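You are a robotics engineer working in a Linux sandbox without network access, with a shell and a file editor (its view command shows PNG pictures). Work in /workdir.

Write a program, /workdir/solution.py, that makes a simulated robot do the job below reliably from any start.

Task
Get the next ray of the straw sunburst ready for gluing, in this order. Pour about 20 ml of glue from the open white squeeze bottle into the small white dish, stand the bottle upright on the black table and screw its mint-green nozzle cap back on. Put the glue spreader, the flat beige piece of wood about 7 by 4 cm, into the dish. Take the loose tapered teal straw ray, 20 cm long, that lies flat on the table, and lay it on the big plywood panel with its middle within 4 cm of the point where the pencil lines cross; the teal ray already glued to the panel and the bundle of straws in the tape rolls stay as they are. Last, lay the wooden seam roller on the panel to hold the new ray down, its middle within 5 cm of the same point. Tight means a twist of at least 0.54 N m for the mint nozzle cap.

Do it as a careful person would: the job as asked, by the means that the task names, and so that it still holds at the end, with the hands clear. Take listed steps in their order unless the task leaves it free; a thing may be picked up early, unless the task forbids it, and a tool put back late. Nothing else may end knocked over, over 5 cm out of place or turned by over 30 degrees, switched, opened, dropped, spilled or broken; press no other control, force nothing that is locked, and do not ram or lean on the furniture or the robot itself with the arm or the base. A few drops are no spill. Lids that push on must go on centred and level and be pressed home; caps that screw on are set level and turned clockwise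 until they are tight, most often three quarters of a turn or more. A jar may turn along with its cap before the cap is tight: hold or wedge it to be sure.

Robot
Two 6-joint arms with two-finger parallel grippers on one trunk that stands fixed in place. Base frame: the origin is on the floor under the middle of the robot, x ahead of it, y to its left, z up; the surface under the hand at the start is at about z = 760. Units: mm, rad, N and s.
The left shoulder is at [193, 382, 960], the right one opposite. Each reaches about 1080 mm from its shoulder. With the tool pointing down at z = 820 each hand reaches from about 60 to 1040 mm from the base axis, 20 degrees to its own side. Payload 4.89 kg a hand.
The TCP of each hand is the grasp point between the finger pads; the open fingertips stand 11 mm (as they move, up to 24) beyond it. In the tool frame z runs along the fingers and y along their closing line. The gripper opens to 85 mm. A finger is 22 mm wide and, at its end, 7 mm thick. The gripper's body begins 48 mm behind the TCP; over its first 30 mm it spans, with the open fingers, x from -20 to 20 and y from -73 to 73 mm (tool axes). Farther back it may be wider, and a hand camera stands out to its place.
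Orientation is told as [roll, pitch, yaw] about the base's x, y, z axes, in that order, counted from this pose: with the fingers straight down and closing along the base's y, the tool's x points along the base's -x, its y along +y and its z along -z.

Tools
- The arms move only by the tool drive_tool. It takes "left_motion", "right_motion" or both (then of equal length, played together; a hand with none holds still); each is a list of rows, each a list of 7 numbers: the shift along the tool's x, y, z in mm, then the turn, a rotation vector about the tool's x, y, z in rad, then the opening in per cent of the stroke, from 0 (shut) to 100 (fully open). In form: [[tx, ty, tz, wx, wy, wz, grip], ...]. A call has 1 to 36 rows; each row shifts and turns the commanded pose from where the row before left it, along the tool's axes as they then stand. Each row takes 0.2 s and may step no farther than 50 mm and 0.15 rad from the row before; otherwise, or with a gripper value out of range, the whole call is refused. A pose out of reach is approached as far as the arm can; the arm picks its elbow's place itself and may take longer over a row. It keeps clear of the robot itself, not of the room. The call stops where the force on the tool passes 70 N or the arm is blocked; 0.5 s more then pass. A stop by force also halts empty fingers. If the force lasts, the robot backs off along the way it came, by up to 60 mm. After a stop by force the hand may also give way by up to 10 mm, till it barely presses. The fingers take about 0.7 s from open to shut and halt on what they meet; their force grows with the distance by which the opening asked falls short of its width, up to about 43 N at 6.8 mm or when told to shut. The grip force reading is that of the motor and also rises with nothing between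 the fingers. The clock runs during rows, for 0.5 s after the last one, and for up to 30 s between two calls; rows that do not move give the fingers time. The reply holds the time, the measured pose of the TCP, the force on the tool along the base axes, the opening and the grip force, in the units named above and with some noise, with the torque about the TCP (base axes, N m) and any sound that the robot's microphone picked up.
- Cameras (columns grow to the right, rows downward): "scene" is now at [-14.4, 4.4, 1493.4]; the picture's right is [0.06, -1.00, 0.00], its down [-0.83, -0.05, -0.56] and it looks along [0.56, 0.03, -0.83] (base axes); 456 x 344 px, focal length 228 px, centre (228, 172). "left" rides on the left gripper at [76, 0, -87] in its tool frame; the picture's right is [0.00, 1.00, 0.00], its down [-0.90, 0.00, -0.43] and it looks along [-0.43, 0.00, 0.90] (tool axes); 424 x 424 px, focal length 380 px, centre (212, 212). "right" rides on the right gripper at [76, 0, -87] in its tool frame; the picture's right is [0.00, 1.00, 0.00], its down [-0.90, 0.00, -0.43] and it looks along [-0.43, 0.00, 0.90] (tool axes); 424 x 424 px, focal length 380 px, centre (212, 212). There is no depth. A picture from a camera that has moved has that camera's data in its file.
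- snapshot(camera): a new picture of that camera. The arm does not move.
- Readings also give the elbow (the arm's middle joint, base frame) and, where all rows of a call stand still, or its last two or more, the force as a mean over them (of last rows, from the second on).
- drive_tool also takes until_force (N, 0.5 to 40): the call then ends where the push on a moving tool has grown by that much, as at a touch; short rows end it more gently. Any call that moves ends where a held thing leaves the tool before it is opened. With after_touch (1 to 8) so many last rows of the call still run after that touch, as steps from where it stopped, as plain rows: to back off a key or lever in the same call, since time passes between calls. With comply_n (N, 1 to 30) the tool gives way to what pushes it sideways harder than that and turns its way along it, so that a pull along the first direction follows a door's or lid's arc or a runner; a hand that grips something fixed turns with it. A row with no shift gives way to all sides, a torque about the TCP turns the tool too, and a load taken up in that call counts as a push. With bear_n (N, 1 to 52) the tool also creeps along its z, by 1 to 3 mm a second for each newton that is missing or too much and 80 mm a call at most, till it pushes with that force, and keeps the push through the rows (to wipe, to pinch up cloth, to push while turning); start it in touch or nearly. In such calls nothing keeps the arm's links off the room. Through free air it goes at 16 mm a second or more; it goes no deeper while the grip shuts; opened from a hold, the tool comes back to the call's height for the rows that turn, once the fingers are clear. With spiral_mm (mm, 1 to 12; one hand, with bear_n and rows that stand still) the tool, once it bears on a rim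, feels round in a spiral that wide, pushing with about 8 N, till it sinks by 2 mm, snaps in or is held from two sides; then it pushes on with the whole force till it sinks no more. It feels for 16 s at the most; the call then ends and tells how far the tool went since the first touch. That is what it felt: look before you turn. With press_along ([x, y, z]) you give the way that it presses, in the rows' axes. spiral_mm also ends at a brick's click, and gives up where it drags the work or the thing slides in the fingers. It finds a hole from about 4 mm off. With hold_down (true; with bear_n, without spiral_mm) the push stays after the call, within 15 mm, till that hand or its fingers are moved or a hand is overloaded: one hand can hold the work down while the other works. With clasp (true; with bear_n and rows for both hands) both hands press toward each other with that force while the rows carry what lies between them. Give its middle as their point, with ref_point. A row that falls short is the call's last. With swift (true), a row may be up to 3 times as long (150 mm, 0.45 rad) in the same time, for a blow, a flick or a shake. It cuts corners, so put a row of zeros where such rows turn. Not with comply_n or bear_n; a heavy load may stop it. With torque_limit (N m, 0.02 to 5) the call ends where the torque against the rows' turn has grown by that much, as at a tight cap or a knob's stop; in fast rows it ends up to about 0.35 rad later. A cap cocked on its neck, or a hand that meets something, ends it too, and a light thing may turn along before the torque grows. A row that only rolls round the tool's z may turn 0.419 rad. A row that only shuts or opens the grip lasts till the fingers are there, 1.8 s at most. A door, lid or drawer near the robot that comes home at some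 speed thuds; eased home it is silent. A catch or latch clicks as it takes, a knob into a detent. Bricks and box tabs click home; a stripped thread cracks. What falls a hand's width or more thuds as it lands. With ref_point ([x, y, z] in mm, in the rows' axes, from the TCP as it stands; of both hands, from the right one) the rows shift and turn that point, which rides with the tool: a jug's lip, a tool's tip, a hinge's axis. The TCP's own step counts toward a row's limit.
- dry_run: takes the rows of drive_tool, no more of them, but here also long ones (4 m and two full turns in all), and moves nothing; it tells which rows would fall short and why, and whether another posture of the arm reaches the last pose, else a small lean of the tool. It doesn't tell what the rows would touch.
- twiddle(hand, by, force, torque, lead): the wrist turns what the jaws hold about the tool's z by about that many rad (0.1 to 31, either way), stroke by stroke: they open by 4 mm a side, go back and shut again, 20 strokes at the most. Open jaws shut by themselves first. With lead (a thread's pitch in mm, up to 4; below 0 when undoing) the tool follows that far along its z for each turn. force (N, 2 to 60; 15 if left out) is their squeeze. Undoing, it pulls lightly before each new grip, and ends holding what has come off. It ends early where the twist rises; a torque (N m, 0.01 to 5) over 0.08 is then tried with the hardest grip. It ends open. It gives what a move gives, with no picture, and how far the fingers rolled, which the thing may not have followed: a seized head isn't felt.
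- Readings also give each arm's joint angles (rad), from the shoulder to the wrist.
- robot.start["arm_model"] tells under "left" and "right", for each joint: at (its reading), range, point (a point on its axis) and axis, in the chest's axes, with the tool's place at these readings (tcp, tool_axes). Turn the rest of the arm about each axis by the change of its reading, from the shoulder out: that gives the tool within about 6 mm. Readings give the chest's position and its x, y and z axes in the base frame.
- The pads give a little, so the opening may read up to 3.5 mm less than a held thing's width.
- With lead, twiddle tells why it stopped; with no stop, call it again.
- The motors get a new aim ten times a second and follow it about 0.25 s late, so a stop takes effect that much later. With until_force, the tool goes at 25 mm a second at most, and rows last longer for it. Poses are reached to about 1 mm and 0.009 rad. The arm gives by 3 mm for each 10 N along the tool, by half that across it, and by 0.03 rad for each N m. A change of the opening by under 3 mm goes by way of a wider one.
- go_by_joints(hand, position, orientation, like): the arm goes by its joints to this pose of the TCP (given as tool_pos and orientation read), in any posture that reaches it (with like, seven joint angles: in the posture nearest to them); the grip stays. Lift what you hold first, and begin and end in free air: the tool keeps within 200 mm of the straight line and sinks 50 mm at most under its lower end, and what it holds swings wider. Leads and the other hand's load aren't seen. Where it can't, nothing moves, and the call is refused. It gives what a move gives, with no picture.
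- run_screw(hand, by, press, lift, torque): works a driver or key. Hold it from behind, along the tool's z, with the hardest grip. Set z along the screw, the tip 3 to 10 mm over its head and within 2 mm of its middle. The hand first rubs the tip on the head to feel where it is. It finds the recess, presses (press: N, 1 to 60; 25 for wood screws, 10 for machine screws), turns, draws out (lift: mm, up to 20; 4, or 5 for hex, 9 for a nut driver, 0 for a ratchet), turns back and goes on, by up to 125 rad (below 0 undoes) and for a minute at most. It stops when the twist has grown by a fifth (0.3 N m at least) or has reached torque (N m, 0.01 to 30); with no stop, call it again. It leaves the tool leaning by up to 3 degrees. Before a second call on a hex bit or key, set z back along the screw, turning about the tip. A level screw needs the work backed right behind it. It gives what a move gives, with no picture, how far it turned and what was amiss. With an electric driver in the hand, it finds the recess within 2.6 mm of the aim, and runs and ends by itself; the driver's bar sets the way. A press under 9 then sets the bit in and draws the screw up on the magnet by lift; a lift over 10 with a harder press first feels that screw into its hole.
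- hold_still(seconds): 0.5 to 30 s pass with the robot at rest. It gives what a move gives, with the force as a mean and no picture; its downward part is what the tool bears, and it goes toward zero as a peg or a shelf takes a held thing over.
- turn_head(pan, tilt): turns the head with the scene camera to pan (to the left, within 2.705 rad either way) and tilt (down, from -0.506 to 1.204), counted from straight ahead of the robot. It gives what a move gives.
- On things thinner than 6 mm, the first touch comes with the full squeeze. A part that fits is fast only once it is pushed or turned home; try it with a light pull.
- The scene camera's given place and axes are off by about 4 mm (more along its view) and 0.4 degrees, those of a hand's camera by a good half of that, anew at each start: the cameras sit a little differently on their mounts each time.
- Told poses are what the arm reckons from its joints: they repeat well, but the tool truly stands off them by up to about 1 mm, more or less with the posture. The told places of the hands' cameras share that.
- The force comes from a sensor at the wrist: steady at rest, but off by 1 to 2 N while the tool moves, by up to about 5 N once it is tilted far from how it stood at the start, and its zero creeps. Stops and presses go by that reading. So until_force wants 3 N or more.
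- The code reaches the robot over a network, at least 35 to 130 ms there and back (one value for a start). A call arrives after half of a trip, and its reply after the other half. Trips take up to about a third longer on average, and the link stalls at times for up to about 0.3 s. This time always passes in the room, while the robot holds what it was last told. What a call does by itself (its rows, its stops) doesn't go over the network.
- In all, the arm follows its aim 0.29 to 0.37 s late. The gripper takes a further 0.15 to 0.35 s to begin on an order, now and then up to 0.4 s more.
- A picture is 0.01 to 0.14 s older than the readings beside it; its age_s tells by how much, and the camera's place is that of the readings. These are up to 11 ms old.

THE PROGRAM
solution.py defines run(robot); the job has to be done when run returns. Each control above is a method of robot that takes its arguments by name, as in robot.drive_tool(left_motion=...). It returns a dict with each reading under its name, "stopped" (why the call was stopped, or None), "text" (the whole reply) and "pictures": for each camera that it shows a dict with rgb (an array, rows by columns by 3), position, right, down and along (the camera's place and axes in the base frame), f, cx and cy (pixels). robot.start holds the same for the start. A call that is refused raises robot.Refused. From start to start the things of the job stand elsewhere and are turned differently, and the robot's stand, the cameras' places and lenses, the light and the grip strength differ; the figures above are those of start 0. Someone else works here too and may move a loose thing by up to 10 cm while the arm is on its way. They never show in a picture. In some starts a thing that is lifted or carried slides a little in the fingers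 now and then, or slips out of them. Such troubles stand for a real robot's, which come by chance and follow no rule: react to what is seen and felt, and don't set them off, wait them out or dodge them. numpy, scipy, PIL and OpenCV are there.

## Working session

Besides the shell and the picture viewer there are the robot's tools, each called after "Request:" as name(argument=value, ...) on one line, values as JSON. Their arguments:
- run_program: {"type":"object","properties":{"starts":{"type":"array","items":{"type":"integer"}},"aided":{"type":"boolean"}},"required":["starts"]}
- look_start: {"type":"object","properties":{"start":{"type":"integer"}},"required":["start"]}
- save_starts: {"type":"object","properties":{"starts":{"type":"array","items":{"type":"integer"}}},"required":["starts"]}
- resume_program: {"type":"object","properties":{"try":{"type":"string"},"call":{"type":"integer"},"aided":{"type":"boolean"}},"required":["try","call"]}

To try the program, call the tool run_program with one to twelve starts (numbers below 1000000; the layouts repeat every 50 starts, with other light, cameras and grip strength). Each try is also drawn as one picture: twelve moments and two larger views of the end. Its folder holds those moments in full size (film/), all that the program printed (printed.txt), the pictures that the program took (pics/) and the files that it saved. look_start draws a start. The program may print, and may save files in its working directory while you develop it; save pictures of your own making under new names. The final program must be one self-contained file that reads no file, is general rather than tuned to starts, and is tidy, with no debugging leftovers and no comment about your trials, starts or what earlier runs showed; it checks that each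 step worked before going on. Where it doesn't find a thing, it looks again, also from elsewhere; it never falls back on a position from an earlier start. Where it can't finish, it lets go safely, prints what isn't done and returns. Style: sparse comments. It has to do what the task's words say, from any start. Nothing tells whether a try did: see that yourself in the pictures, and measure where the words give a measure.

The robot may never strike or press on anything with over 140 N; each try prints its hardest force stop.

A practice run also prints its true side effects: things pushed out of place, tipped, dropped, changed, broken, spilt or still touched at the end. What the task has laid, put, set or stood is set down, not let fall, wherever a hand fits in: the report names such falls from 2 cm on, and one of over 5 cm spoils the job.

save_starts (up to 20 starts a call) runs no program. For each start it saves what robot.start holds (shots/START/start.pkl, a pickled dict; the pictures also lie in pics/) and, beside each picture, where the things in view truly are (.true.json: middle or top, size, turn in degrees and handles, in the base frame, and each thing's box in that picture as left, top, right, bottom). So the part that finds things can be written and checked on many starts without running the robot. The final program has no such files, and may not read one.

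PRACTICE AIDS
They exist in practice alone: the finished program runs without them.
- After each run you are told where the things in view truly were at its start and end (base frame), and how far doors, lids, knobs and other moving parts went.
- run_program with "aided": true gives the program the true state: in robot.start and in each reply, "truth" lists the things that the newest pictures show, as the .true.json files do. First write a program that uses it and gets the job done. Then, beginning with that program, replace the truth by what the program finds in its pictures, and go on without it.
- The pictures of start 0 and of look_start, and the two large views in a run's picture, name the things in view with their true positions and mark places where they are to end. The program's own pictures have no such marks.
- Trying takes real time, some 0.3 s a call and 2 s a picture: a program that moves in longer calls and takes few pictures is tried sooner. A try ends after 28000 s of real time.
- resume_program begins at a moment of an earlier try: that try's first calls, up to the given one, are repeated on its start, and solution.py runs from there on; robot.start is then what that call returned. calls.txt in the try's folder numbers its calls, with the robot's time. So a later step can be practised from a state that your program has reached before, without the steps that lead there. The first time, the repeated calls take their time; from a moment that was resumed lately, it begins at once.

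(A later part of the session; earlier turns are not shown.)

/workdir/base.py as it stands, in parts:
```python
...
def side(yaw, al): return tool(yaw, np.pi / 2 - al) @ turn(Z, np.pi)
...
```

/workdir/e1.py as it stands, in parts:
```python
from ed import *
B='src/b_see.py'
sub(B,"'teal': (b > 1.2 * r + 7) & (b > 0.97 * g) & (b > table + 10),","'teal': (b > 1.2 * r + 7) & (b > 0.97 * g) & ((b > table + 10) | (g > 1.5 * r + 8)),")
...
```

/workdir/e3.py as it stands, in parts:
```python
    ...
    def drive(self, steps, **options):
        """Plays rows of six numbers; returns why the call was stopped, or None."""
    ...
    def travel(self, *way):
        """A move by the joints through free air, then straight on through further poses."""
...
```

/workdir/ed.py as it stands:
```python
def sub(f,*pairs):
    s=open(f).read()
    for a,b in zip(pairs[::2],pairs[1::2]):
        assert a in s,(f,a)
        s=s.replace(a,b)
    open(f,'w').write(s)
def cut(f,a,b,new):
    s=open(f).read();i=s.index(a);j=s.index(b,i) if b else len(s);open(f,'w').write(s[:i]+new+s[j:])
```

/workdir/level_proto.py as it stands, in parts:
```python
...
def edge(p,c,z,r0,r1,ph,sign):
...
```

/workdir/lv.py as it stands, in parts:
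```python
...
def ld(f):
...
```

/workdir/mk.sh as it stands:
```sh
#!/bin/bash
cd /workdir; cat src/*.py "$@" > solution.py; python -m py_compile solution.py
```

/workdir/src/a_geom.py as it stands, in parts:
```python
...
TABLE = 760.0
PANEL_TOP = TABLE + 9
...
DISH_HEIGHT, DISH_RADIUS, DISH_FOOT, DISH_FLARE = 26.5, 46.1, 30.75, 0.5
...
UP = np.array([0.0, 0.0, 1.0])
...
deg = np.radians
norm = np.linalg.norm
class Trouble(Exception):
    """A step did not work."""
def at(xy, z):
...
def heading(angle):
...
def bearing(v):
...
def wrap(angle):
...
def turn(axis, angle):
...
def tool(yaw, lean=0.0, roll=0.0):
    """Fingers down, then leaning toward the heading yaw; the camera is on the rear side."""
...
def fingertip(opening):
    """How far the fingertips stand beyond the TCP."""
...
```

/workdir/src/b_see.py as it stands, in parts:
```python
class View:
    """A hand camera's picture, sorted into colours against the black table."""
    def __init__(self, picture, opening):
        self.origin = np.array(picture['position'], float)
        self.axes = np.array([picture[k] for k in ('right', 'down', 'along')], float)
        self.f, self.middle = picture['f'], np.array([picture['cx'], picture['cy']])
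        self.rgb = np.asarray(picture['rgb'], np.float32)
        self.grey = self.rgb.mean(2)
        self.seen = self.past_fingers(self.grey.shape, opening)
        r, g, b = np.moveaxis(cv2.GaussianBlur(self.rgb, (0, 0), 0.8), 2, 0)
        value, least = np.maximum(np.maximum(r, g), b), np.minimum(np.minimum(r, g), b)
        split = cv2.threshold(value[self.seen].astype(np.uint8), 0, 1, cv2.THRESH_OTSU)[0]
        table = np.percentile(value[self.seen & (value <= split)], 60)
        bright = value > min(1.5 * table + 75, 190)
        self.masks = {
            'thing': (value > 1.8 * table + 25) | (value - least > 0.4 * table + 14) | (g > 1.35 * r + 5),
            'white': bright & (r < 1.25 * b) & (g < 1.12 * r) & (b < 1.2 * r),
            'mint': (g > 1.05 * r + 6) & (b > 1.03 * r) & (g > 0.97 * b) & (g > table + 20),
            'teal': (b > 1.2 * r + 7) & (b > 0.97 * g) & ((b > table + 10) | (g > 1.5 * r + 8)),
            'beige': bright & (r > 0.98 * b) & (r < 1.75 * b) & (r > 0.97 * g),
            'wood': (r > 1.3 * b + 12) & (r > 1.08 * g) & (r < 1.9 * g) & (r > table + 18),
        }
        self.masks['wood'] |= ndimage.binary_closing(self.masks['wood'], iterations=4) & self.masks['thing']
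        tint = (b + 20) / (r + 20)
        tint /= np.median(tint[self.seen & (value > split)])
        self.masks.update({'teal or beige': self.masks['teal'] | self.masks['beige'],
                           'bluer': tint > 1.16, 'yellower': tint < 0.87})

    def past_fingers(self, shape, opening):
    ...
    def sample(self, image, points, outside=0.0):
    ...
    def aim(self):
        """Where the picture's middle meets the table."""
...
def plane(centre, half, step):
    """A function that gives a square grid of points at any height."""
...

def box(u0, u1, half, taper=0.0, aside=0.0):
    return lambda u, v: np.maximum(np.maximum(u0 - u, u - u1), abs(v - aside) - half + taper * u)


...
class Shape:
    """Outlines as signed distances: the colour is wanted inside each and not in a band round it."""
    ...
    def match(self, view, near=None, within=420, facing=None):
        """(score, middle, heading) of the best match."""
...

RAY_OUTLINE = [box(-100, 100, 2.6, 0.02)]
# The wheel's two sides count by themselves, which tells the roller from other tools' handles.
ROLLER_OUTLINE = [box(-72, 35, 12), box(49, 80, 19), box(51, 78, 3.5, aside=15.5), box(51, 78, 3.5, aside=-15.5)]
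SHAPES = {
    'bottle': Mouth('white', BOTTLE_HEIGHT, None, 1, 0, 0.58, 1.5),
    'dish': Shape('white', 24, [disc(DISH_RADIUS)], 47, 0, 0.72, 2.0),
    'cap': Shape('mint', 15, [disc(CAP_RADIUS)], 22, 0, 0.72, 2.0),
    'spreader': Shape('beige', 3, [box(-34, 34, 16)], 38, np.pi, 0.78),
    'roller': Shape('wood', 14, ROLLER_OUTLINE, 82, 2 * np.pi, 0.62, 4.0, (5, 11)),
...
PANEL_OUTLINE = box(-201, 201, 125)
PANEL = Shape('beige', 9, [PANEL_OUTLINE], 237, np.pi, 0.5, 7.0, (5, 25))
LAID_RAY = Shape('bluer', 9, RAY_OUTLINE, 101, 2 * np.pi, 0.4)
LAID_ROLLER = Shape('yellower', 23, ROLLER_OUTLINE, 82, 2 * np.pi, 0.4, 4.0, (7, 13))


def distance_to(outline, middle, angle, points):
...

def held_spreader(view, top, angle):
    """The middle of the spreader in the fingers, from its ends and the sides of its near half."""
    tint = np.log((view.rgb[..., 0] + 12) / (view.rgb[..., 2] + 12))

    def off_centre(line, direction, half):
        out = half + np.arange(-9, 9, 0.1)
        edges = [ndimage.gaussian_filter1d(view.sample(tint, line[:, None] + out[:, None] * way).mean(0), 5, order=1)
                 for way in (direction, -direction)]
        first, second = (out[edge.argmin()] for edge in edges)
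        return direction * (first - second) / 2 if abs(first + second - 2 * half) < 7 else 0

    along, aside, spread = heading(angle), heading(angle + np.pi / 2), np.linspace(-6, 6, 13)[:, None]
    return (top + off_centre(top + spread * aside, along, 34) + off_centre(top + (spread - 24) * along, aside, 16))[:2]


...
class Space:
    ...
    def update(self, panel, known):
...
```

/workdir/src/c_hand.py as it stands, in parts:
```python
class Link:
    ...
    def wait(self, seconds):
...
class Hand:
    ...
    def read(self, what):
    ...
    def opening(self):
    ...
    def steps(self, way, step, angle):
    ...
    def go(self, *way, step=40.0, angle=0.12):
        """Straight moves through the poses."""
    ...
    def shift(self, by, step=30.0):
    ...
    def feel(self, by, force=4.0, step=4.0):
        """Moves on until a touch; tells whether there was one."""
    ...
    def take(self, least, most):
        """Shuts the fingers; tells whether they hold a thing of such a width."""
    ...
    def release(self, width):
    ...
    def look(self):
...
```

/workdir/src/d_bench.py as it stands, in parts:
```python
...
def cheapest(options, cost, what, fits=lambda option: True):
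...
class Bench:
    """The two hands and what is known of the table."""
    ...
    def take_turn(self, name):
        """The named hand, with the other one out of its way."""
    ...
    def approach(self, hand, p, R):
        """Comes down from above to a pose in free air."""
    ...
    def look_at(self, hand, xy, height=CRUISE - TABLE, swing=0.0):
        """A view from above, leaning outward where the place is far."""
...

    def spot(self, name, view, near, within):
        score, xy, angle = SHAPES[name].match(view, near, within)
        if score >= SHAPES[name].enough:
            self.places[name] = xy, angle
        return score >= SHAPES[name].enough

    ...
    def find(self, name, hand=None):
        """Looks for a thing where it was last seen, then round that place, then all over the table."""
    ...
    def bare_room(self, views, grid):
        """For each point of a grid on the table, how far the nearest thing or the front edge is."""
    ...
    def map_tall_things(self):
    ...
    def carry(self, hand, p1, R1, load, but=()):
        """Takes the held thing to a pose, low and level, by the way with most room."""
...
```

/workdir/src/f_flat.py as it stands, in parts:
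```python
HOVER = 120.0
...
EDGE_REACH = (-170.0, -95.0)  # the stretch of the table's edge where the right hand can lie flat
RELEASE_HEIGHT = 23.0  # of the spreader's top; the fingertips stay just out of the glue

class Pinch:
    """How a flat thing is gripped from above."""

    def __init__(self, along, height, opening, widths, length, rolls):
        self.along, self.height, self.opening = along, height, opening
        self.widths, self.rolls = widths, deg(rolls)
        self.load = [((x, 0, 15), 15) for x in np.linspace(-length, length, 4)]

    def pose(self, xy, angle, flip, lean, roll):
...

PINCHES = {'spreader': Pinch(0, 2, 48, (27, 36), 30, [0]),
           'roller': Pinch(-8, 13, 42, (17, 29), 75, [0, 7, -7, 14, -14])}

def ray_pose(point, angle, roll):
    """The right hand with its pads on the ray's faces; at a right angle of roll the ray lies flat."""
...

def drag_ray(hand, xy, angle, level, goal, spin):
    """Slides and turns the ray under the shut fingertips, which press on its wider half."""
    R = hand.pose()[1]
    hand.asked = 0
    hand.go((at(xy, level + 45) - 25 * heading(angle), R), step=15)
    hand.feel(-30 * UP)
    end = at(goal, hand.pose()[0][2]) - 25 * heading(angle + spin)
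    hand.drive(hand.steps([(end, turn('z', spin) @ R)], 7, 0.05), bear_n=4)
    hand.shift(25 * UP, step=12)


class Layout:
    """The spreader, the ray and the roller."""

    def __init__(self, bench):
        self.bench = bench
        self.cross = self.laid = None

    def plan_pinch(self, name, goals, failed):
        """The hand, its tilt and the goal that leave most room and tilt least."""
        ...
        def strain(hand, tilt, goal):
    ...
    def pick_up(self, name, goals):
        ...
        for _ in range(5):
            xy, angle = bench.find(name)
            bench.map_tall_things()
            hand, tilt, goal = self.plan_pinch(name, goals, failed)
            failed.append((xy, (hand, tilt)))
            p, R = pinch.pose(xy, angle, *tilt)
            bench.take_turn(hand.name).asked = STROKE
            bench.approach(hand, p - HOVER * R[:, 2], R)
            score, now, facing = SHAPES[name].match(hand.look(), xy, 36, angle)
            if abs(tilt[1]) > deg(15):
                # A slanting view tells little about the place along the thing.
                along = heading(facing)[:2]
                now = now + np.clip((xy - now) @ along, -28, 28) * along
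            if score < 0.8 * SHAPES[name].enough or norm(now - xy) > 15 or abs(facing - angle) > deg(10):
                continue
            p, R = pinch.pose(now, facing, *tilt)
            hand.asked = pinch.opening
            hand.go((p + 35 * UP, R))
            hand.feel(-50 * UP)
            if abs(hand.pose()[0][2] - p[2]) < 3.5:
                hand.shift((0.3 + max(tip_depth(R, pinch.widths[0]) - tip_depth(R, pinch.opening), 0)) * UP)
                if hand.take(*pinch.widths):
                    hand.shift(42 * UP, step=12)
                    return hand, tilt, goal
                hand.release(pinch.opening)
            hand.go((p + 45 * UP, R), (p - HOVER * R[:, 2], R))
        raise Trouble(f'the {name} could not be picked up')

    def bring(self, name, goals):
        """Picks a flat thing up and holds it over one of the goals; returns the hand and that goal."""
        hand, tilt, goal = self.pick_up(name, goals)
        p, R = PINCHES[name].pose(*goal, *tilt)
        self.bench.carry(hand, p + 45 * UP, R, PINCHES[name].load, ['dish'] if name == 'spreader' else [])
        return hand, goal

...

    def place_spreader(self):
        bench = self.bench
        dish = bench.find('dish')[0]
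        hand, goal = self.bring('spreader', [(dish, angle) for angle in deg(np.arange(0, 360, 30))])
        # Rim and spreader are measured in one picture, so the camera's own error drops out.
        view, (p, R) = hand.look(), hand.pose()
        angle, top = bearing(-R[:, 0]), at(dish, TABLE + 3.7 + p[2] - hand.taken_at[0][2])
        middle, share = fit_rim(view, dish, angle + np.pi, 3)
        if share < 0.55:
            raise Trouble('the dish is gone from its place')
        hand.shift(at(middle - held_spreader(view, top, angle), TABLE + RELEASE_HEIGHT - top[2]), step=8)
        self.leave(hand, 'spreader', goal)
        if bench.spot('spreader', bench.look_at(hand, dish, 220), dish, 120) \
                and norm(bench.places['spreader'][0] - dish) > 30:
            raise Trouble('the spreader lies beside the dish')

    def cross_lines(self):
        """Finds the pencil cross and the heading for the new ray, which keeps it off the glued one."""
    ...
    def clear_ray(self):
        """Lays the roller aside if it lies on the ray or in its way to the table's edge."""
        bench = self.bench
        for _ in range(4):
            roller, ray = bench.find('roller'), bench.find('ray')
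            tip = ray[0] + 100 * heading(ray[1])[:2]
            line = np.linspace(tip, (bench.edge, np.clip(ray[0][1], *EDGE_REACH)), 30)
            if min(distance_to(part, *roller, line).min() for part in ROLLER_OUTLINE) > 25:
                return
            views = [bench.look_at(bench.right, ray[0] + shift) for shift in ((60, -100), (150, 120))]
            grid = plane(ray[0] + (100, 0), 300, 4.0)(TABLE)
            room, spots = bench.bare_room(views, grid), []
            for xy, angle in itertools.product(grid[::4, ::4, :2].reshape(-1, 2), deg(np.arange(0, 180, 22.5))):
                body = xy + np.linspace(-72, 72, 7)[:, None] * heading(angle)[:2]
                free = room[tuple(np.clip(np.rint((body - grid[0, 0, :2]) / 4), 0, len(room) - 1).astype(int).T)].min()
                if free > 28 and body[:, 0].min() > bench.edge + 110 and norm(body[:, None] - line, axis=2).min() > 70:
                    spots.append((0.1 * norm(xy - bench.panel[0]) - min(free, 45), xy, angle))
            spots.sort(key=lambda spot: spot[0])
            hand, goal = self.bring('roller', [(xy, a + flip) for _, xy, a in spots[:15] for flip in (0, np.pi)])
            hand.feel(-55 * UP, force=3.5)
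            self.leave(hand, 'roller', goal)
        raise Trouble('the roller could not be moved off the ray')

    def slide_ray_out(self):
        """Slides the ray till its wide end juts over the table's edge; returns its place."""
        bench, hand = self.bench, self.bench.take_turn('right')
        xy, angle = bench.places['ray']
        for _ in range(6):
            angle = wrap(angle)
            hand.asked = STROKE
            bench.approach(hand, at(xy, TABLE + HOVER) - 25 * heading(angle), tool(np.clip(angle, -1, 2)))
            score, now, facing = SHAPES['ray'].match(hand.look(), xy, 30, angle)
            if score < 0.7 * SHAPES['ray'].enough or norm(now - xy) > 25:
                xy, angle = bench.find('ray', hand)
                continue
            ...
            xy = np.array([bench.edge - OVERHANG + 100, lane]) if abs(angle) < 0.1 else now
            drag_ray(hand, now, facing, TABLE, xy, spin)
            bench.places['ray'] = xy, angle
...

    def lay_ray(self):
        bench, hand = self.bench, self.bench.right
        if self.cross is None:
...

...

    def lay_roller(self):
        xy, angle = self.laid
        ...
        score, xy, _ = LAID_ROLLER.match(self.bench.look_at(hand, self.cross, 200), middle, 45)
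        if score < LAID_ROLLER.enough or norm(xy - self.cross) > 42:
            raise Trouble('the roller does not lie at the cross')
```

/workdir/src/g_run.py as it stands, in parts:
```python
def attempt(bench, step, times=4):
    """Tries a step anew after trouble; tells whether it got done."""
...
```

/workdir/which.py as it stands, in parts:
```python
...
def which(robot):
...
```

View /workdir/tmp.png

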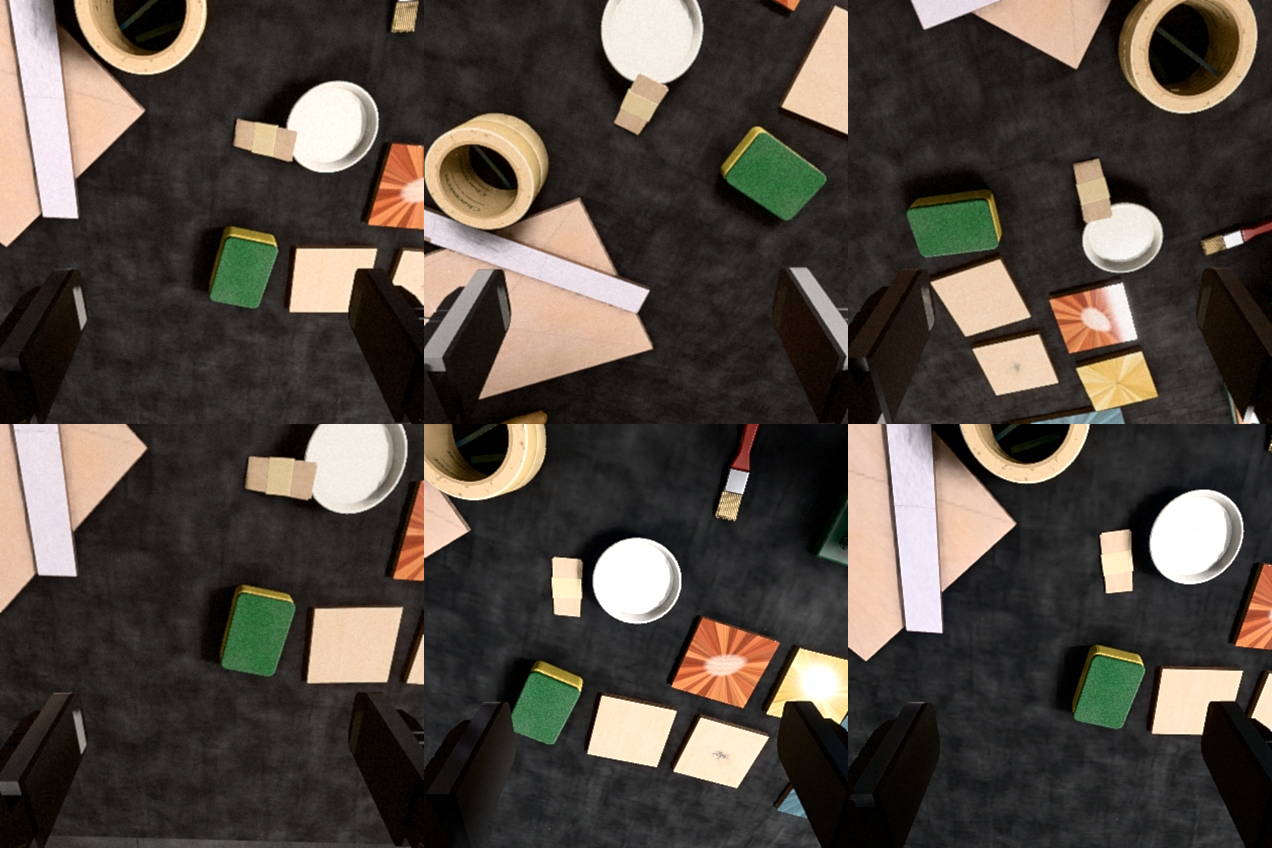

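```bash
cd /workdir; ./mk.sh; cat tools.py | head -30; cat > tn.py <<'EOF'
from lv import *
import glob,json,re
for run in sorted(glob.glob('runs/02[1-9]_*')+glob.glob('runs/03*')):
    s=int(run.split('start')[1]);T={}
    fs=[f for f in sorted(glob.glob(run+'/pics/*_left.png')) if '/000' not in f]
    if len(fs)<5: continue
    row=[]
    for f in fs[1:3]+fs[4:5]:
        d=ld(f);v=View(d,85);sc,xy,a=SHAPES['spreader'].match(v);sd,dxy,_=SHAPES['dish'].match(v)
        if sc<.85 or sd<.8: continue
        def ratio(pts):
            r,b=v.sample(v.rgb[...,0],pts),v.sample(v.rgb[...,2],pts);return np.percentile(r/b,[10,50,90]),np.median(r)
        g=plane((0,0),1,.1)(0);sp=at(xy,763)+g[...,:1]*28*heading(a)+g[...,1:2]*11*heading(a+np.pi/2)
        (p,r1),(q,r2)=ratio(sp),ratio(plane(dxy,30,2.)(784))
        row+=['sp %.2f %.2f r%.0f | dish %.2f %.2f r%.0f'%(p[0],p[1],r1,q[1],q[2],r2)]
    print(run[5:],'   '.join(row[:2]))
EOF
timeout 550 python3 tn.py
```

```text
import pickle,json,numpy as np,cv2
from PIL import Image
def load(s): return pickle.load(open(f'shots/{s}/start.pkl','rb'))
def truth(s):
    return {t['name']:t for t in json.load(open(f'shots/{s}/pics/000_scene.true.json'))['things']}
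def sheet(ims,cols,path,scale=1):
    ims=[cv2.resize(np.ascontiguousarray(i),None,fx=scale,fy=scale,interpolation=cv2.INTER_CUBIC) if scale!=1 else i for i in ims]
    h=max(i.shape[0] for i in ims);w=max(i.shape[1] for i in ims)
    rows=(len(ims)+cols-1)//cols
    o=np.zeros((rows*h,cols*w,3),np.uint8)
    for k,i in enumerate(ims):
        if i.ndim==2:i=np.dstack([i]*3)
        o[k//cols*h:k//cols*h+i.shape[0],k%cols*w:k%cols*w+i.shape[1]]=i
    Image.fromarray(o).save(path)
import glob,os
def rp(run,name):
    f=glob.glob(f'runs/{run}*/pics/{name}*.png')[0]
    d=json.load(open(f[:-4]+'.json'));d={k:(np.array(v,float) if isinstance(v,list) else v) for k,v in d.items()}
    d['rgb']=np.array(Image.open(f).convert('RGB'));return d
def pics(run,cam=''):
    return [os.path.basename(f)[:-4] for f in sorted(glob.glob(f'runs/{run}*/pics/*{cam}.png'))]
def proj(p,X):
    d=np.asarray(X,float)-p['position'];z=d@p['along']
    return np.stack([p['cx']+p['f']*(d@p['right'])/z,p['cy']+p['f']*(d@p['down'])/z],-1)
def unproj(p,u,v,z):
    d=p['along']+np.multiply.outer((np.asarray(u)-p['cx'])/p['f'],p['right'])+np.multiply.outer((np.asarray(v)-p['cy'])/p['f'],p['down'])
    return p['position']+d*((z-p['position'][2])/d[...,2])[...,None]
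def rect(p,c,z,half,res):
    g=np.arange(-half,half,res)+res/2
    X,Y=np.meshgrid(c[0]-g,c[1]-g,indexing='ij')
021_start1 sp 1.19 1.22 r255 | dish 1.00 1.10 r254   sp 1.29 1.31 r249 | dish 1.05 1.13 r252
021_start13 sp 1.14 1.16 r210 | dish 0.97 0.99 r210
021_start21 sp 1.40 1.44 r255 | dish 1.13 1.18 r255
021_start5 sp 1.47 1.50 r235 | dish 1.16 1.20 r239   sp 1.47 1.50 r221 | dish 1.16 1.26 r225
022_start62 sp 1.34 1.36 r236 | dish 1.08 1.13 r242
022_start69 sp 1.21 1.24 r236 | dish 1.03 1.09 r237
022_start71 sp 1.44 1.47 r223 | dish 1.17 1.21 r224   sp 1.43 1.46 r235 | dish 1.17 1.28 r238
022_start75 sp 1.32 1.34 r228 | dish 1.07 1.11 r231   sp 1.31 1.33 r253 | dish 1.07 1.17 r254
023_start112 sp 1.30 1.33 r255 | dish 1.03 1.12 r255   sp 1.36 1.38 r251 | dish 1.08 1.15 r255
023_start119 sp 1.10 1.12 r255 | dish 1.00 1.02 r255
023_start55 sp 1.29 1.31 r234 | dish 1.03 1.07 r245   sp 1.25 1.27 r255 | dish 1.00 1.08 r255
023_start63 sp 1.17 1.20 r244 | dish 1.01 1.02 r240
027_start105 sp 1.29 1.31 r218 | dish 1.02 1.05 r222   sp 1.29 1.31 r243 | dish 1.02 1.05 r244
027_start162 sp 1.25 1.27 r255 | dish 1.01 1.07 r255   sp 1.27 1.29 r245 | dish 1.04 1.07 r253
027_start72 sp 1.21 1.23 r254 | dish 1.00 1.02 r254
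027_start81 sp 1.38 1.40 r235 | dish 1.09 1.11 r243   sp 1.37 1.39 r253 | dish 1.06 1.13 r255
029_start212 sp 1.29 1.32 r218 | dish 1.08 1.14 r218   sp 1.29 1.32 r240 | dish 1.08 1.14 r239
029_start52 sp 1.27 1.29 r218 | dish 1.06 1.14 r218   sp 1.27 1.29 r234 | dish 1.05 1.10 r234
029_start60 sp 1.14 1.16 r255 | dish 1.00 1.00 r254   sp 1.16 1.18 r254 | dish 1.00 1.00 r254
029_start74 sp 1.19 1.21 r246 | dish 1.00 1.03 r247
029_start84 sp 1.38 1.41 r248 | dish 1.13 1.17 r249
029_start88 sp 1.14 1.17 r255 | dish 1.00 1.05 r254   sp 1.06 1.09 r255 | dish 1.00 1.03 r255
029_start91 sp 1.19 1.22 r255 | dish 1.00 1.08 r255   sp 1.21 1.23 r255 | dish 1.00 1.07 r255
029_start96 sp 1.13 1.15 r255 | dish 1.00 1.02 r255   sp 1.22 1.24 r255 | dish 1.00 1.02 r255
030_start108 sp 1.31 1.33 r254 | dish 1.05 1.09 r255   sp 1.31 1.33 r242 | dish 1.07 1.10 r245
030_start110 sp 1.32 1.33 r247 | dish 1.02 1.06 r254   sp 1.32 1.33 r246 | dish 1.03 1.07 r254
030_start114 sp 1.20 1.22 r250 | dish 1.00 1.00 r255   sp 1.21 1.22 r219 | dish 0.96 0.97 r232
030_start127 sp 1.30 1.33 r253 | dish 1.05 1.11 r254   sp 1.14 1.17 r254 | dish 1.00 1.09 r254
030_start133 sp 1.18 1.20 r255 | dish 1.00 1.05 r255   sp 1.22 1.24 r255 | dish 1.00 1.06 r255
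030_start140 sp 1.24 1.27 r247 | dish 1.05 1.09 r252   sp 1.24 1.27 r243 | dish 1.06 1.09 r246
030_start147 sp 1.17 1.19 r254 | dish 1.00 1.05 r254   sp 1.14 1.16 r254 | dish 1.00 1.05 r254
030_start262 sp 1.37 1.40 r254 | dish 1.10 1.17 r255   sp 1.38 1.40 r247 | dish 1.11 1.17 r250
031_start103 sp 1.34 1.37 r250 | dish 1.06 1.10 r254   sp 1.34 1.37 r241 | dish 1.07 1.10 r245
031_start116 sp 1.40 1.43 r255 | dish 1.08 1.18 r255
031_start129 sp 1.32 1.34 r245 | dish 1.04 1.05 r252   sp 1.22 1.24 r255 | dish 1.00 1.04 r255
031_start142 sp 1.36 1.41 r255 | dish 1.07 1.19 r255   sp 1.43 1.45 r250 | dish 1.12 1.18 r252
```

```bash
cd /workdir; cat > tn2.py <<'EOF'
from lv import *
import glob,json,re
TAN=Shape('tan',12,[box(-33,33,16)],38,np.pi,0.62)
def by_dish(view,dish):
    tint=np.log((view.rgb[...,0]+12)/(view.rgb[...,2]+12));tint=cv2.GaussianBlur(tint,(0,0),.8)
    white=np.percentile(view.sample(tint,plane(dish,25,2.)(TABLE+20)),30)
    view.masks['tan']=view.masks['beige']&(tint>white+.1)
    return TAN.match(view,dish,95)
for f,dish in [('103/pics/282',(757,577)),('103/pics/284',(757,577)),('103/pics/286',(757,577)),('103/pics/288',(757,577)),('129/pics/269',(700,617)),('129/pics/271',(700,617))]:
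    v=View(ld('runs/031_start%s_left.png'%f),85);print(f,by_dish(v,np.array(dish,float)))
for run in sorted(glob.glob('runs/029*')+glob.glob('runs/030*')):
    fs=[f for f in sorted(glob.glob(run+'/pics/*.png')) if '/000' not in f and 'scene' not in f]
    worst=(0,);empty=(0,)
    sel=fs[:8]+fs[-14:]
    for f in sel:
        d=ld(f)
        if d['position'][2]<1000: continue
        v=View(d,85)
        sd,dxy,_=SHAPES['dish'].match(v)
        if sd>.85:
            r=by_dish(v,dxy)
            if r[0]>empty[0]: empty=(round(float(r[0]),2),norm(r[1]-dxy).round(),f[-13:-4])
        a=SHAPES['roller'].match(v);b=LAID_ROLLER.match(v)
        if f!=fs[-1] and (a[0]<.62 or norm(a[1]-b[1])>30) and b[0]>worst[0]: worst=(round(float(b[0]),2),b[1].round(),f[-13:-4])
    print(run[5:],'tan by dish',empty,'false roller',worst,flush=True)
EOF
timeout 570 python3 tn2.py
```

```text
103/pics/282 (np.float32(0.868556), array([775., 513.]), np.float64(1.3263157894736846))
103/pics/284 (np.float32(0.953584), array([774., 514.]), np.float64(1.3894736842105266))
103/pics/286 (np.float32(0.84754217), array([776., 513.]), np.float64(1.4526315789473687))
103/pics/288 (np.float32(0.91806537), array([772., 513.]), np.float64(1.5157894736842108))
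129/pics/269 (np.float32(0.9534699), array([734., 547.]), np.float64(0.2526315789473685))
129/pics/271 (np.float32(0.9547492), array([735., 544.]), np.float64(0.22105263157894742))
029_start212 tan by dish (0.97, np.float64(103.0), '/093_left') false roller (0.67, array([548., 906.]), '/032_left')
029_start52 tan by dish (0.23, np.float64(105.0), '/214_left') false roller (0.67, array([ 475., -380.]), '004_right')
029_start60 tan by dish (0.36, np.float64(117.0), '/012_left') false roller (0.52, array([773., 933.]), '/010_left')
029_start74 tan by dish (0.96, np.float64(0.0), '/242_left') false roller (0.75, array([ 468., -220.]), '004_right')
```

```bash
cd /workdir; cp -r src tmp/src_031; cat > /tmp/p.py <<'EOF'
import sys; sys.path.insert(0,'/workdir')
from ed import *
f='src/b_see.py'
sub(f,'''        tint = (b + 20) / (r + 20)
        tint /= np.median(tint[self.seen & (value > split)])
        self.masks.update({'teal or beige': self.masks['teal'] | self.masks['beige'],
                           'bluer': tint > 1.16, 'yellower': tint < 0.87})
''','''        light = self.seen & (value > split)
        self.tint = (b + 20) / (r + 20)
        self.tint /= np.median(self.tint[light])
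        self.masks.update({'teal or beige': self.masks['teal'] | self.masks['beige'], 'yellower': self.tint < 0.87,
                           'bluer': (self.tint > 1.16) & ((value > 0.3 * np.median(value[light])) | (g > 1.35 * r + 5))})
''',
"RAY_OUTLINE = [box(-100, 100, 2.6, 0.02)]\n","SPREADER_OUTLINE = [box(-34, 34, 16)]\nRAY_OUTLINE = [box(-100, 100, 2.6, 0.02)]\n",
"Shape('beige', 3, [box(-34, 34, 16)], 38","Shape('beige', 3, SPREADER_OUTLINE, 38",
'''LAID_RAY = Shape('bluer', 9, RAY_OUTLINE, 101, 2 * np.pi, 0.4)
LAID_ROLLER = Shape('yellower', 23, ROLLER_OUTLINE, 82, 2 * np.pi, 0.4, 4.0, (7, 13))
''','''ON_PANEL = {'ray': Shape('bluer', 9, RAY_OUTLINE, 101, 2 * np.pi, 0.4),
            'roller': Shape('yellower', 23, ROLLER_OUTLINE, 82, 2 * np.pi, 0.4, 4.0, (7, 13))}
SPREADER_BY_DISH = Shape('tan', 10, SPREADER_OUTLINE, 38, np.pi, 0.6)
''',
'''def held_spreader(''','''def spreader_by_dish(view, dish):
    """The place of a spreader in, on or near the dish, told from it by its tint; or None."""
    white = np.percentile(view.sample(view.tint, plane(dish, 25, 2.0)(TABLE + 20)), 75)
    view.masks['tan'] = view.masks['beige'] & (view.tint < 0.91 * white)
    score, xy, angle = SPREADER_BY_DISH.match(view, dish, 90)
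    return (xy, angle) if score >= SPREADER_BY_DISH.enough else None


def held_spreader(''',
'''def box(u0''','''def look_up(values, grid, points):
    """The values of a square grid's cells nearest to the points."""
    cells = (points - grid[0, 0, :2]) / norm(grid[1, 0] - grid[0, 0])
    return ndimage.map_coordinates(values, cells.T, order=0, mode='nearest')


def box(u0''')
f='src/d_bench.py'
sub(f,'''    def spot(self, name, view, near, within):
        score, xy, angle = SHAPES[name].match(view, near, within)
''','''    def match(self, name, view, near, within, facing=None):
        """A thing's best match on the table or, close to its last place only, on the panel."""
        found = [SHAPES[name].match(view, near, within, facing)]
        if found[0][0] < SHAPES[name].enough and name in ON_PANEL and name in self.places:
            found.append(ON_PANEL[name].match(view, self.places[name][0], min(within, 50), facing))
        return max(found, key=lambda match: match[0])

    def spot(self, name, view, near, within):
        score, xy, angle = self.match(name, view, near, within)
''')
f='src/f_flat.py'
sub(f,'''    def __init__(self, along, height, opening, widths, length, rolls):
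        self.along, self.height, self.opening = along, height, opening
''','''    def __init__(self, along, height, gap, opening, widths, length, rolls):
        self.along, self.height, self.gap, self.opening = along, height, gap, opening
''','Pinch(0, 2, 48,','Pinch(0, 2, 0.3, 48,','Pinch(-8, 13, 42,','Pinch(-8, 13, 1.5, 42,',
'SHAPES[name].match(hand.look(), xy, 36, angle)','bench.match(name, hand.look(), xy, 36, angle)',
'''            if abs(hand.pose()[0][2] - p[2]) < 3.5:
                hand.shift((0.3 + max(''','''            if -3.5 < hand.pose()[0][2] - p[2] < PANEL_TOP - TABLE + 3.5:
                hand.shift((pinch.gap + max(''',
'''        self.bench.carry(hand, p + 45 * UP, R, PINCHES[name].load, ['dish'] if name == 'spreader' else [])
''','''        with self.following(hand, name):
            self.bench.carry(hand, p + 45 * UP, R, PINCHES[name].load, ['dish'] if name == 'spreader' else [])
''',
'''    def bring(self''','''    @contextlib.contextmanager
    def following(self, hand, name):
        """Moves a held thing's known place along with the hand, in case it slips out on the way."""
        (xy, angle), (p0, R0) = self.bench.places[name], hand.pose()
        try:
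            yield
        finally:
            p, R = hand.pose()
            self.bench.places[name] = (p + R @ R0.T @ (at(xy, TABLE) - p0))[:2], bearing(R @ R0.T @ heading(angle))

    def bring(self''',
'''    def place_spreader(self):
        bench = self.bench
        dish = bench.find('dish')[0]
''','''    def clear_spreader(self, dish):
        """Slides the spreader clear if it leans on the dish or lies too near it; False if it is in the dish."""
        bench, hand = self.bench, self.bench.take_turn('left')
        for _ in range(4):
            view = bench.look_at(hand, dish, 260)
            found = spreader_by_dish(view, dish)
            if found is None:
                return 'spreader' not in bench.places or norm(bench.places['spreader'][0] - dish) > 25
            xy, angle = bench.places['spreader'] = found
            if norm(xy - dish) < 12:
                return False
            if min(distance_to(part, xy, angle, dish) for part in SPREADER_ROOM) > DISH_RADIUS:
                return True
            out = bearing(xy - dish)
            axes = turn('z', angle)
            far = at(xy, TABLE) + axes @ np.clip(60 * heading(out - angle), (-22, -6, 0), (22, 6, 0))
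            bench.map_tall_things()
            R = tool(cheapest([out, out + np.pi], lambda yaw: bench.strain(
                hand, [(far + 30 * UP, tool(yaw))], but=['dish']), 'reach the spreader'))
            bench.approach(hand, far + HOVER * UP, R)
            grid = plane(xy, 120, 4.0)(TABLE)
            room = bench.bare_room([view], grid)
            way = max((heading(out + a) for a in deg([0, 30, -30, 60, -60])),
                      key=lambda way: min(look_up(room, grid, xy + [75 * way[:2]])[0], 40))
            drag(hand, far + 8 * UP, far + 50 * way)
            bench.places['spreader'] = xy + 50 * way[:2], angle
        raise Trouble('the spreader could not be slid clear of the dish')

    def place_spreader(self):
        bench = self.bench
        dish = bench.find('dish')[0]
        if not self.clear_spreader(dish):
            return
''',
'''        if bench.spot('spreader', bench.look_at(hand, dish, 220), dish, 120) \\
                and norm(bench.places['spreader'][0] - dish) > 30:
            raise Trouble('the spreader lies beside the dish')
''','''        found = spreader_by_dish(bench.look_at(hand, dish, 260), dish)
        if found is not None and norm(found[0] - dish) > 12:
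            raise Trouble('the spreader does not lie in the dish')
''',
"RELEASE_HEIGHT = 23.0","SPREADER_ROOM = [box(-38, 38, 20), box(-14, 14, 43)]  # with the open fingers beside it\nRELEASE_HEIGHT = 23.0",
'''                free = room[tuple(np.clip(np.rint((body - grid[0, 0, :2]) / 4), 0, len(room) - 1).astype(int).T)].min()
''','''                free = look_up(room, grid, body).min()
''',
"SHAPES['ray'].match(hand.look(), xy, 30, angle)","bench.match('ray', hand.look(), xy, 30, angle)",
"drag_ray(hand, now, facing, TABLE, xy, spin)","drag(hand, ray_press(now, facing), ray_press(xy, angle), spin)",
"LAID_ROLLER.match(","ON_PANEL['roller'].match(","LAID_ROLLER.enough","ON_PANEL['roller'].enough")
cut(f,'def drag_ray(','class Layout','''def ray_press(xy, angle, level=TABLE):
    """Where to press on the ray to slide it."""
    return at(xy, level) - 25 * heading(angle)


def drag(hand, start, end, spin=0.0):
    """Presses the shut fingertips on a flat thing at start and slides it to end, turning it by spin."""
    R = hand.pose()[1]
    hand.asked = 0
    hand.go((start + 45 * UP, R), step=15)
    hand.feel(-35 * UP)
    hand.drive(hand.steps([(at(end, hand.pose()[0][2]), turn('z', spin) @ R)], 7, 0.05), bear_n=4)
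    hand.shift(25 * UP, step=12)


''')
sub(f,"bench.approach(hand, at(xy, TABLE + HOVER) - 25 * heading(angle), tool(","bench.approach(hand, ray_press(xy, angle) + HOVER * UP, tool(")
cut(f,'    def lay_ray(self','    def lay_roller','''    def move_ray(self):
        """Takes the ray by its jutting end and lays it on the panel."""
        bench, hand = self.bench, self.bench.right
        xy, angle = bench.places['ray'] = self.slide_ray_out()
        point = at(xy, TABLE) - 84 * heading(angle)
        p, R = ray_pose(point, angle, deg(90))
        hand.asked = 30
        hand.travel((p - 42 * R[:, 2] + 130 * UP, R))
        hand.go((p - 42 * R[:, 2], R), step=25)
        hand.go((p, R), step=14)
        if not hand.take(0.3, 3):
            raise Trouble('the ray was not gripped')
        with self.following(hand, 'ray'):
            # On edge, the ray carries its own weight without bending.
            hand.go(*(ray_pose(point + 6 * UP, angle, roll) for roll in deg([80, 65, 50, 35, 20, 8])), angle=0.07)
            hand.shift(55 * UP, step=10)
            middle, angle = self.laid
            point = at(middle, PANEL_TOP) - 84 * heading(angle)
            p, R = ray_pose(point + 50 * UP, angle, deg(8))
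            bench.map_tall_things()
            bench.carry(hand, p, R, [(R.T @ (point + 50 * UP + u * heading(angle) - p), 8) for u in (60, 120, 180)])
            hand.go(ray_pose(point + 22 * UP, angle, deg(25)), step=10, angle=0.07)
            hand.feel(-25 * UP, force=3.5, step=3)
        hand.release(14)
        hand.shift(-50 * hand.pose()[1][:, 2], step=10)

    def lay_ray(self):
        bench, hand = self.bench, self.bench.right
        if self.cross is None:
            self.laid = self.cross_lines()
        if distance_to(PANEL_OUTLINE, *bench.panel, ray_press(*self.clear_ray())) > -10:
            self.move_ray()
        for _ in range(4):
            near = bench.places['ray'][0]
            score, xy, angle = ON_PANEL['ray'].match(bench.look_at(bench.take_turn(hand.name), near, 200), near, 50)
            seen, hand = score >= ON_PANEL['ray'].enough, bench.left
            if seen and norm(xy - self.cross) < 30:
                self.laid = xy, angle
                return
            if seen:
                start = ray_press(xy, angle, PANEL_TOP)
                bench.approach(bench.take_turn('left'), start + HOVER * UP, tool(self.laid[1]))
                drag(hand, start, ray_press(*self.laid), np.clip(wrap(self.laid[1] - angle), -1, 1))
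                bench.places['ray'] = self.laid
        raise Trouble('the ray does not lie at the cross')

''')
sub(f,'''        """Lays the roller aside if it lies on the ray or in its way to the table's edge."""''','''        """Lays the roller aside if it lies on the ray or in its way to the table's edge; returns the ray's place."""''',
'''for part in ROLLER_OUTLINE) > 25:
                return
''','''for part in ROLLER_OUTLINE) > 25:
                return ray
''')
EOF
python3 /tmp/p.py; awk 'length>120{print FILENAME": "FNR}' src/*.py; ./mk.sh
cat > tn3.py <<'EOF'
from lv import *
import glob,json,re
for run in sorted(glob.glob('runs/029*')+glob.glob('runs/030*')+glob.glob('runs/031*')):
    log=open(run+'/log.txt').read();ms=re.findall(r'\n   match (\d\.\d+) \[\s*([\d.]+)\s+([\d.]+)\s*\] (\d+)',log)
    if len(ms)<2: continue
    m=ms[-2];near=np.array([float(m[1]),float(m[2])]);out=[]
    for f in sorted(glob.glob(run+'/pics/*_[lr]*.png'))[-6:]:
        d=ld(f);v=View(d,85)
        if 1020<d['position'][2]<1075 and norm(v.aim()-near)<120:
            s,xy,a=ON_PANEL['ray'].match(v,near,50);out+=['%s %.2f %s %.0f'%(f[-13:-4],s,(xy-near).round(),np.degrees(a))];break
    print(run[5:],m,out,flush=True)
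for f,dish in [('103/pics/282',(757,577)),('103/pics/284',(757,577)),('103/pics/286',(757,577)),('129/pics/269',(700,617))]:
    v=View(ld('runs/031_start%s_left.png'%f),85);print(f,spreader_by_dish(v,np.array(dish,float)))
EOF
timeout 500 python3 tn3.py
```

```text
src/b_see.py: 31
029_start52 ('0.87', '759.26', '244.95', '47') ['268_right 0.87 [0. 0.] 47']
029_start74 ('0.86', '745.59', '149.', '51') ['276_right 0.87 [0. 0.] 51']
029_start84 ('0.89', '709.26', '141.61', '49') ['324_right 0.89 [0. 0.] 49']
029_start88 ('0.89', '709.17', '244.71', '54') ['263_right 0.89 [0. 0.] 54']
029_start91 ('0.88', '629.74', '266.02', '53') ['274_right 0.88 [0. 0.] 52']
029_start96 ('0.89', '689.11', '209.64', '50') ['259_right 0.89 [0. 0.] 50']
030_start108 ('0.86', '680.66', '263.82', '53') ['266_right 0.86 [0. 0.] 54']
030_start110 ('0.88', '654.5', '241.69', '50') ['257_right 0.89 [0. 0.] 50']
030_start114 ('0.87', '697.39', '197.51', '57') ['255_right 0.87 [0. 0.] 57']
030_start127 ('0.84', '650.76', '252.12', '48') ['276_right 0.84 [0. 0.] 48']
030_start133 ('0.89', '756.1', '192.49', '55') ['268_right 0.89 [0. 0.] 55']
030_start140 ('0.87', '763.96', '135.92', '46') ['277_right 0.87 [ 0. -1.] 46']
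030_start147 ('0.90', '648.22', '249.', '50') ['271_right 0.91 [0. 0.] 50']
030_start262 ('0.85', '658.68', '240.54', '48') ['280_right 0.85 [0. 0.] 48']
031_start116 ('0.84', '711.98', '137.25', '45') ['349_right 0.89 [ 19. -15.] 57']
031_start129 ('0.87', '665.71', '190.18', '46') ['422_right 0.91 [ 20. -25.] 49']
031_start142 ('0.85', '662.94', '240.22', '45') ['324_right 0.88 [ 26. -21.] 51']
103/pics/282 (array([775., 512.]), np.float64(1.2947368421052636))
103/pics/284 (array([775., 514.]), np.float64(1.3894736842105266))
103/pics/286 (array([776., 512.]), np.float64(1.4526315789473687))
129/pics/269 (array([735., 547.]), np.float64(0.2526315789473685))
```

```bash
cd /workdir; cat > /tmp/p.py <<'EOF'
import sys; sys.path.insert(0,'/workdir')
from ed import *
f='src/b_see.py'
sub(f,'''        self.masks.update({'teal or beige': self.masks['teal'] | self.masks['beige'], 'yellower': self.tint < 0.87,
                           'bluer': (self.tint > 1.16) & ((value > 0.3 * np.median(value[light])) | (g > 1.35 * r + 5))})
''','''        black = (value < 0.3 * np.median(value[light])) & (g < 1.35 * r + 5)
        self.masks.update({'teal or beige': self.masks['teal'] | self.masks['beige'],
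                           'bluer': (self.tint > 1.16) & ~black, 'yellower': self.tint < 0.87})
''')
f='src/f_flat.py'
cut(f,'    def clear_spreader(','    def place_spreader','''    def clear_spreader(self, dish):
        """Frees a spreader that lies on the dish's rim or too near it; False if it is in the dish."""
        bench, hand = self.bench, self.bench.take_turn('left')
        for _ in range(5):
            view = bench.look_at(hand, dish, 260)
            found = spreader_by_dish(view, dish)
            if found is None:
                return 'spreader' not in bench.places or norm(bench.places['spreader'][0] - dish) > IN_DISH
            xy, angle = bench.places['spreader'] = found
            if norm(xy - dish) < IN_DISH:
                return False
            if min(distance_to(part, xy, angle, dish) for part in SPREADER_ROOM) > DISH_RADIUS:
                return True
            out = bearing(xy - dish)
            far = at(xy, TABLE) + turn('z', angle) @ np.clip(60 * heading(out - angle), (-22, -6, 0), (22, 6, 0))
            bench.map_tall_things()
            R = tool(cheapest([out, out + np.pi], lambda yaw: bench.strain(
                hand, [(far + 30 * UP, tool(yaw))], but=['dish']), 'reach the spreader'))
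            hand.asked = 0
            bench.approach(hand, far + HOVER * UP, R)
            if norm(xy - dish) < DISH_RADIUS:
                # Pressing on the rim would tip the dish, so the spreader is nudged in from the side.
                over = at(dish, TABLE + DISH_HEIGHT + 1.5 + fingertip(0))
                hand.go((over + 105 * heading(out), R), step=20)
                hand.feel(-58 * heading(out))
                hand.shift(30 * UP)
                bench.places['spreader'] = dish, angle
                continue
            grid = plane(xy, 120, 4.0)(TABLE)
            room = bench.bare_room([view], grid)
            way = max((heading(out + a) for a in deg([0, 30, -30, 60, -60])),
                      key=lambda way: min(look_up(room, grid, xy + [75 * way[:2]])[0], 40))
            drag(hand, far + 8 * UP, far + 50 * way)
            bench.places['spreader'] = xy + 50 * way[:2], angle
        raise Trouble("the spreader could not be got off the dish's rim")

''')
sub(f,'norm(found[0] - dish) > 12:','norm(found[0] - dish) > IN_DISH:',"SPREADER_ROOM = ","IN_DISH = 28.0\nSPREADER_ROOM = ")
EOF
python3 /tmp/p.py; awk 'length>120{print FILENAME": "FNR}' src/*.py; cat which.py | cut -c1-200 | head -8
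cat > t9.py <<'EOF'


_PLANS={0:dict(spreader=[(62,0),(66,90),(38,0)],ray=[.3],roller=[.35,.95]),
        1:dict(spreader=[(55,45),(52,90),(40,90)],ray=[.45],roller=[.5,.75]),
        2:dict(spreader=[(75,45),(52,0),(20,0)],ray=[.65],roller=[.25,.6]),
        3:dict(spreader=[(46,20),(0,0)],ray=[.2,.55],roller=[.42])}
_fol=Layout.following
def _f2(self,hand,name):
    self.bench.now=name;return _fol(self,hand,name)
Layout.following=_f2
_carry=Bench.carry
def _c2(self,hand,p1,R1,load,but=()):
    name=getattr(self,'now',None);todo=self.plan.get(name)
    if not todo: return _carry(self,hand,p1,R1,load,but)
    k=todo.pop(0);p0,R0=hand.pose()
    if name=='spreader':
        out=bearing(p0-p1);yaw=bearing(-R0[:,0]);spin=wrap(2*(out+deg(k[1])-yaw))/2
        _carry(self,hand,p1+k[0]*heading(out),turn('z',spin)@R0,load,but)
    else:
        spin=bearing((R1@R0.T)[:,0]);hand.go((p0+k*(p1-p0),turn('z',(k-1)*spin)@R1))
    hand.release(hand.opening()+7);hand.link.wait(1)
    raise Trouble('TEST %s let fall at %s'%(name,k))
Bench.carry=_c2
_sbd=spreader_by_dish
def spreader_by_dish(v,d):
    r=_sbd(v,d);print('   by dish',r and (r[0],norm(r[0]-d).round(),np.degrees(r[1]-bearing(r[0]-d)).round()));return r
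def _run(robot):
    b=Bench(robot);l=Layout(b);b.plan=_PLANS[which(robot)%4]
    for s in (b.survey,b.feel_edge,l.place_spreader,l.lay_ray,l.lay_roller):
        print('done' if attempt(b,s,5) else 'NOT done',s.__name__)
        for n in('spreader','dish','ray','roller'):
            t=b.link.T.get(n)
            if t and n in s.__name__+'dish'*('spr' in s.__name__): print('  done truth',n,t['centre'],t.get('tilt'))
EOF
./mk.sh dev.py which.py t9.py
```

```text
_W={'(301, 775, 1123)': 0, '(362, 536, 1117)': 1, '(422, 588, 1040)': 2, '(474, 497, 1059)': 3, '(554, 526, 1069)': 4, '(376, 527, 1136)': 5, '(458, 484, 1061)': 6, '(410, 558, 1058)': 7, '(332, 511, 
def which(robot):
    p=np.array(robot.start["left_tool_pos"]);return min(_W.items(),key=lambda kv:norm(np.array(eval(kv[0]))-p))[1]
```

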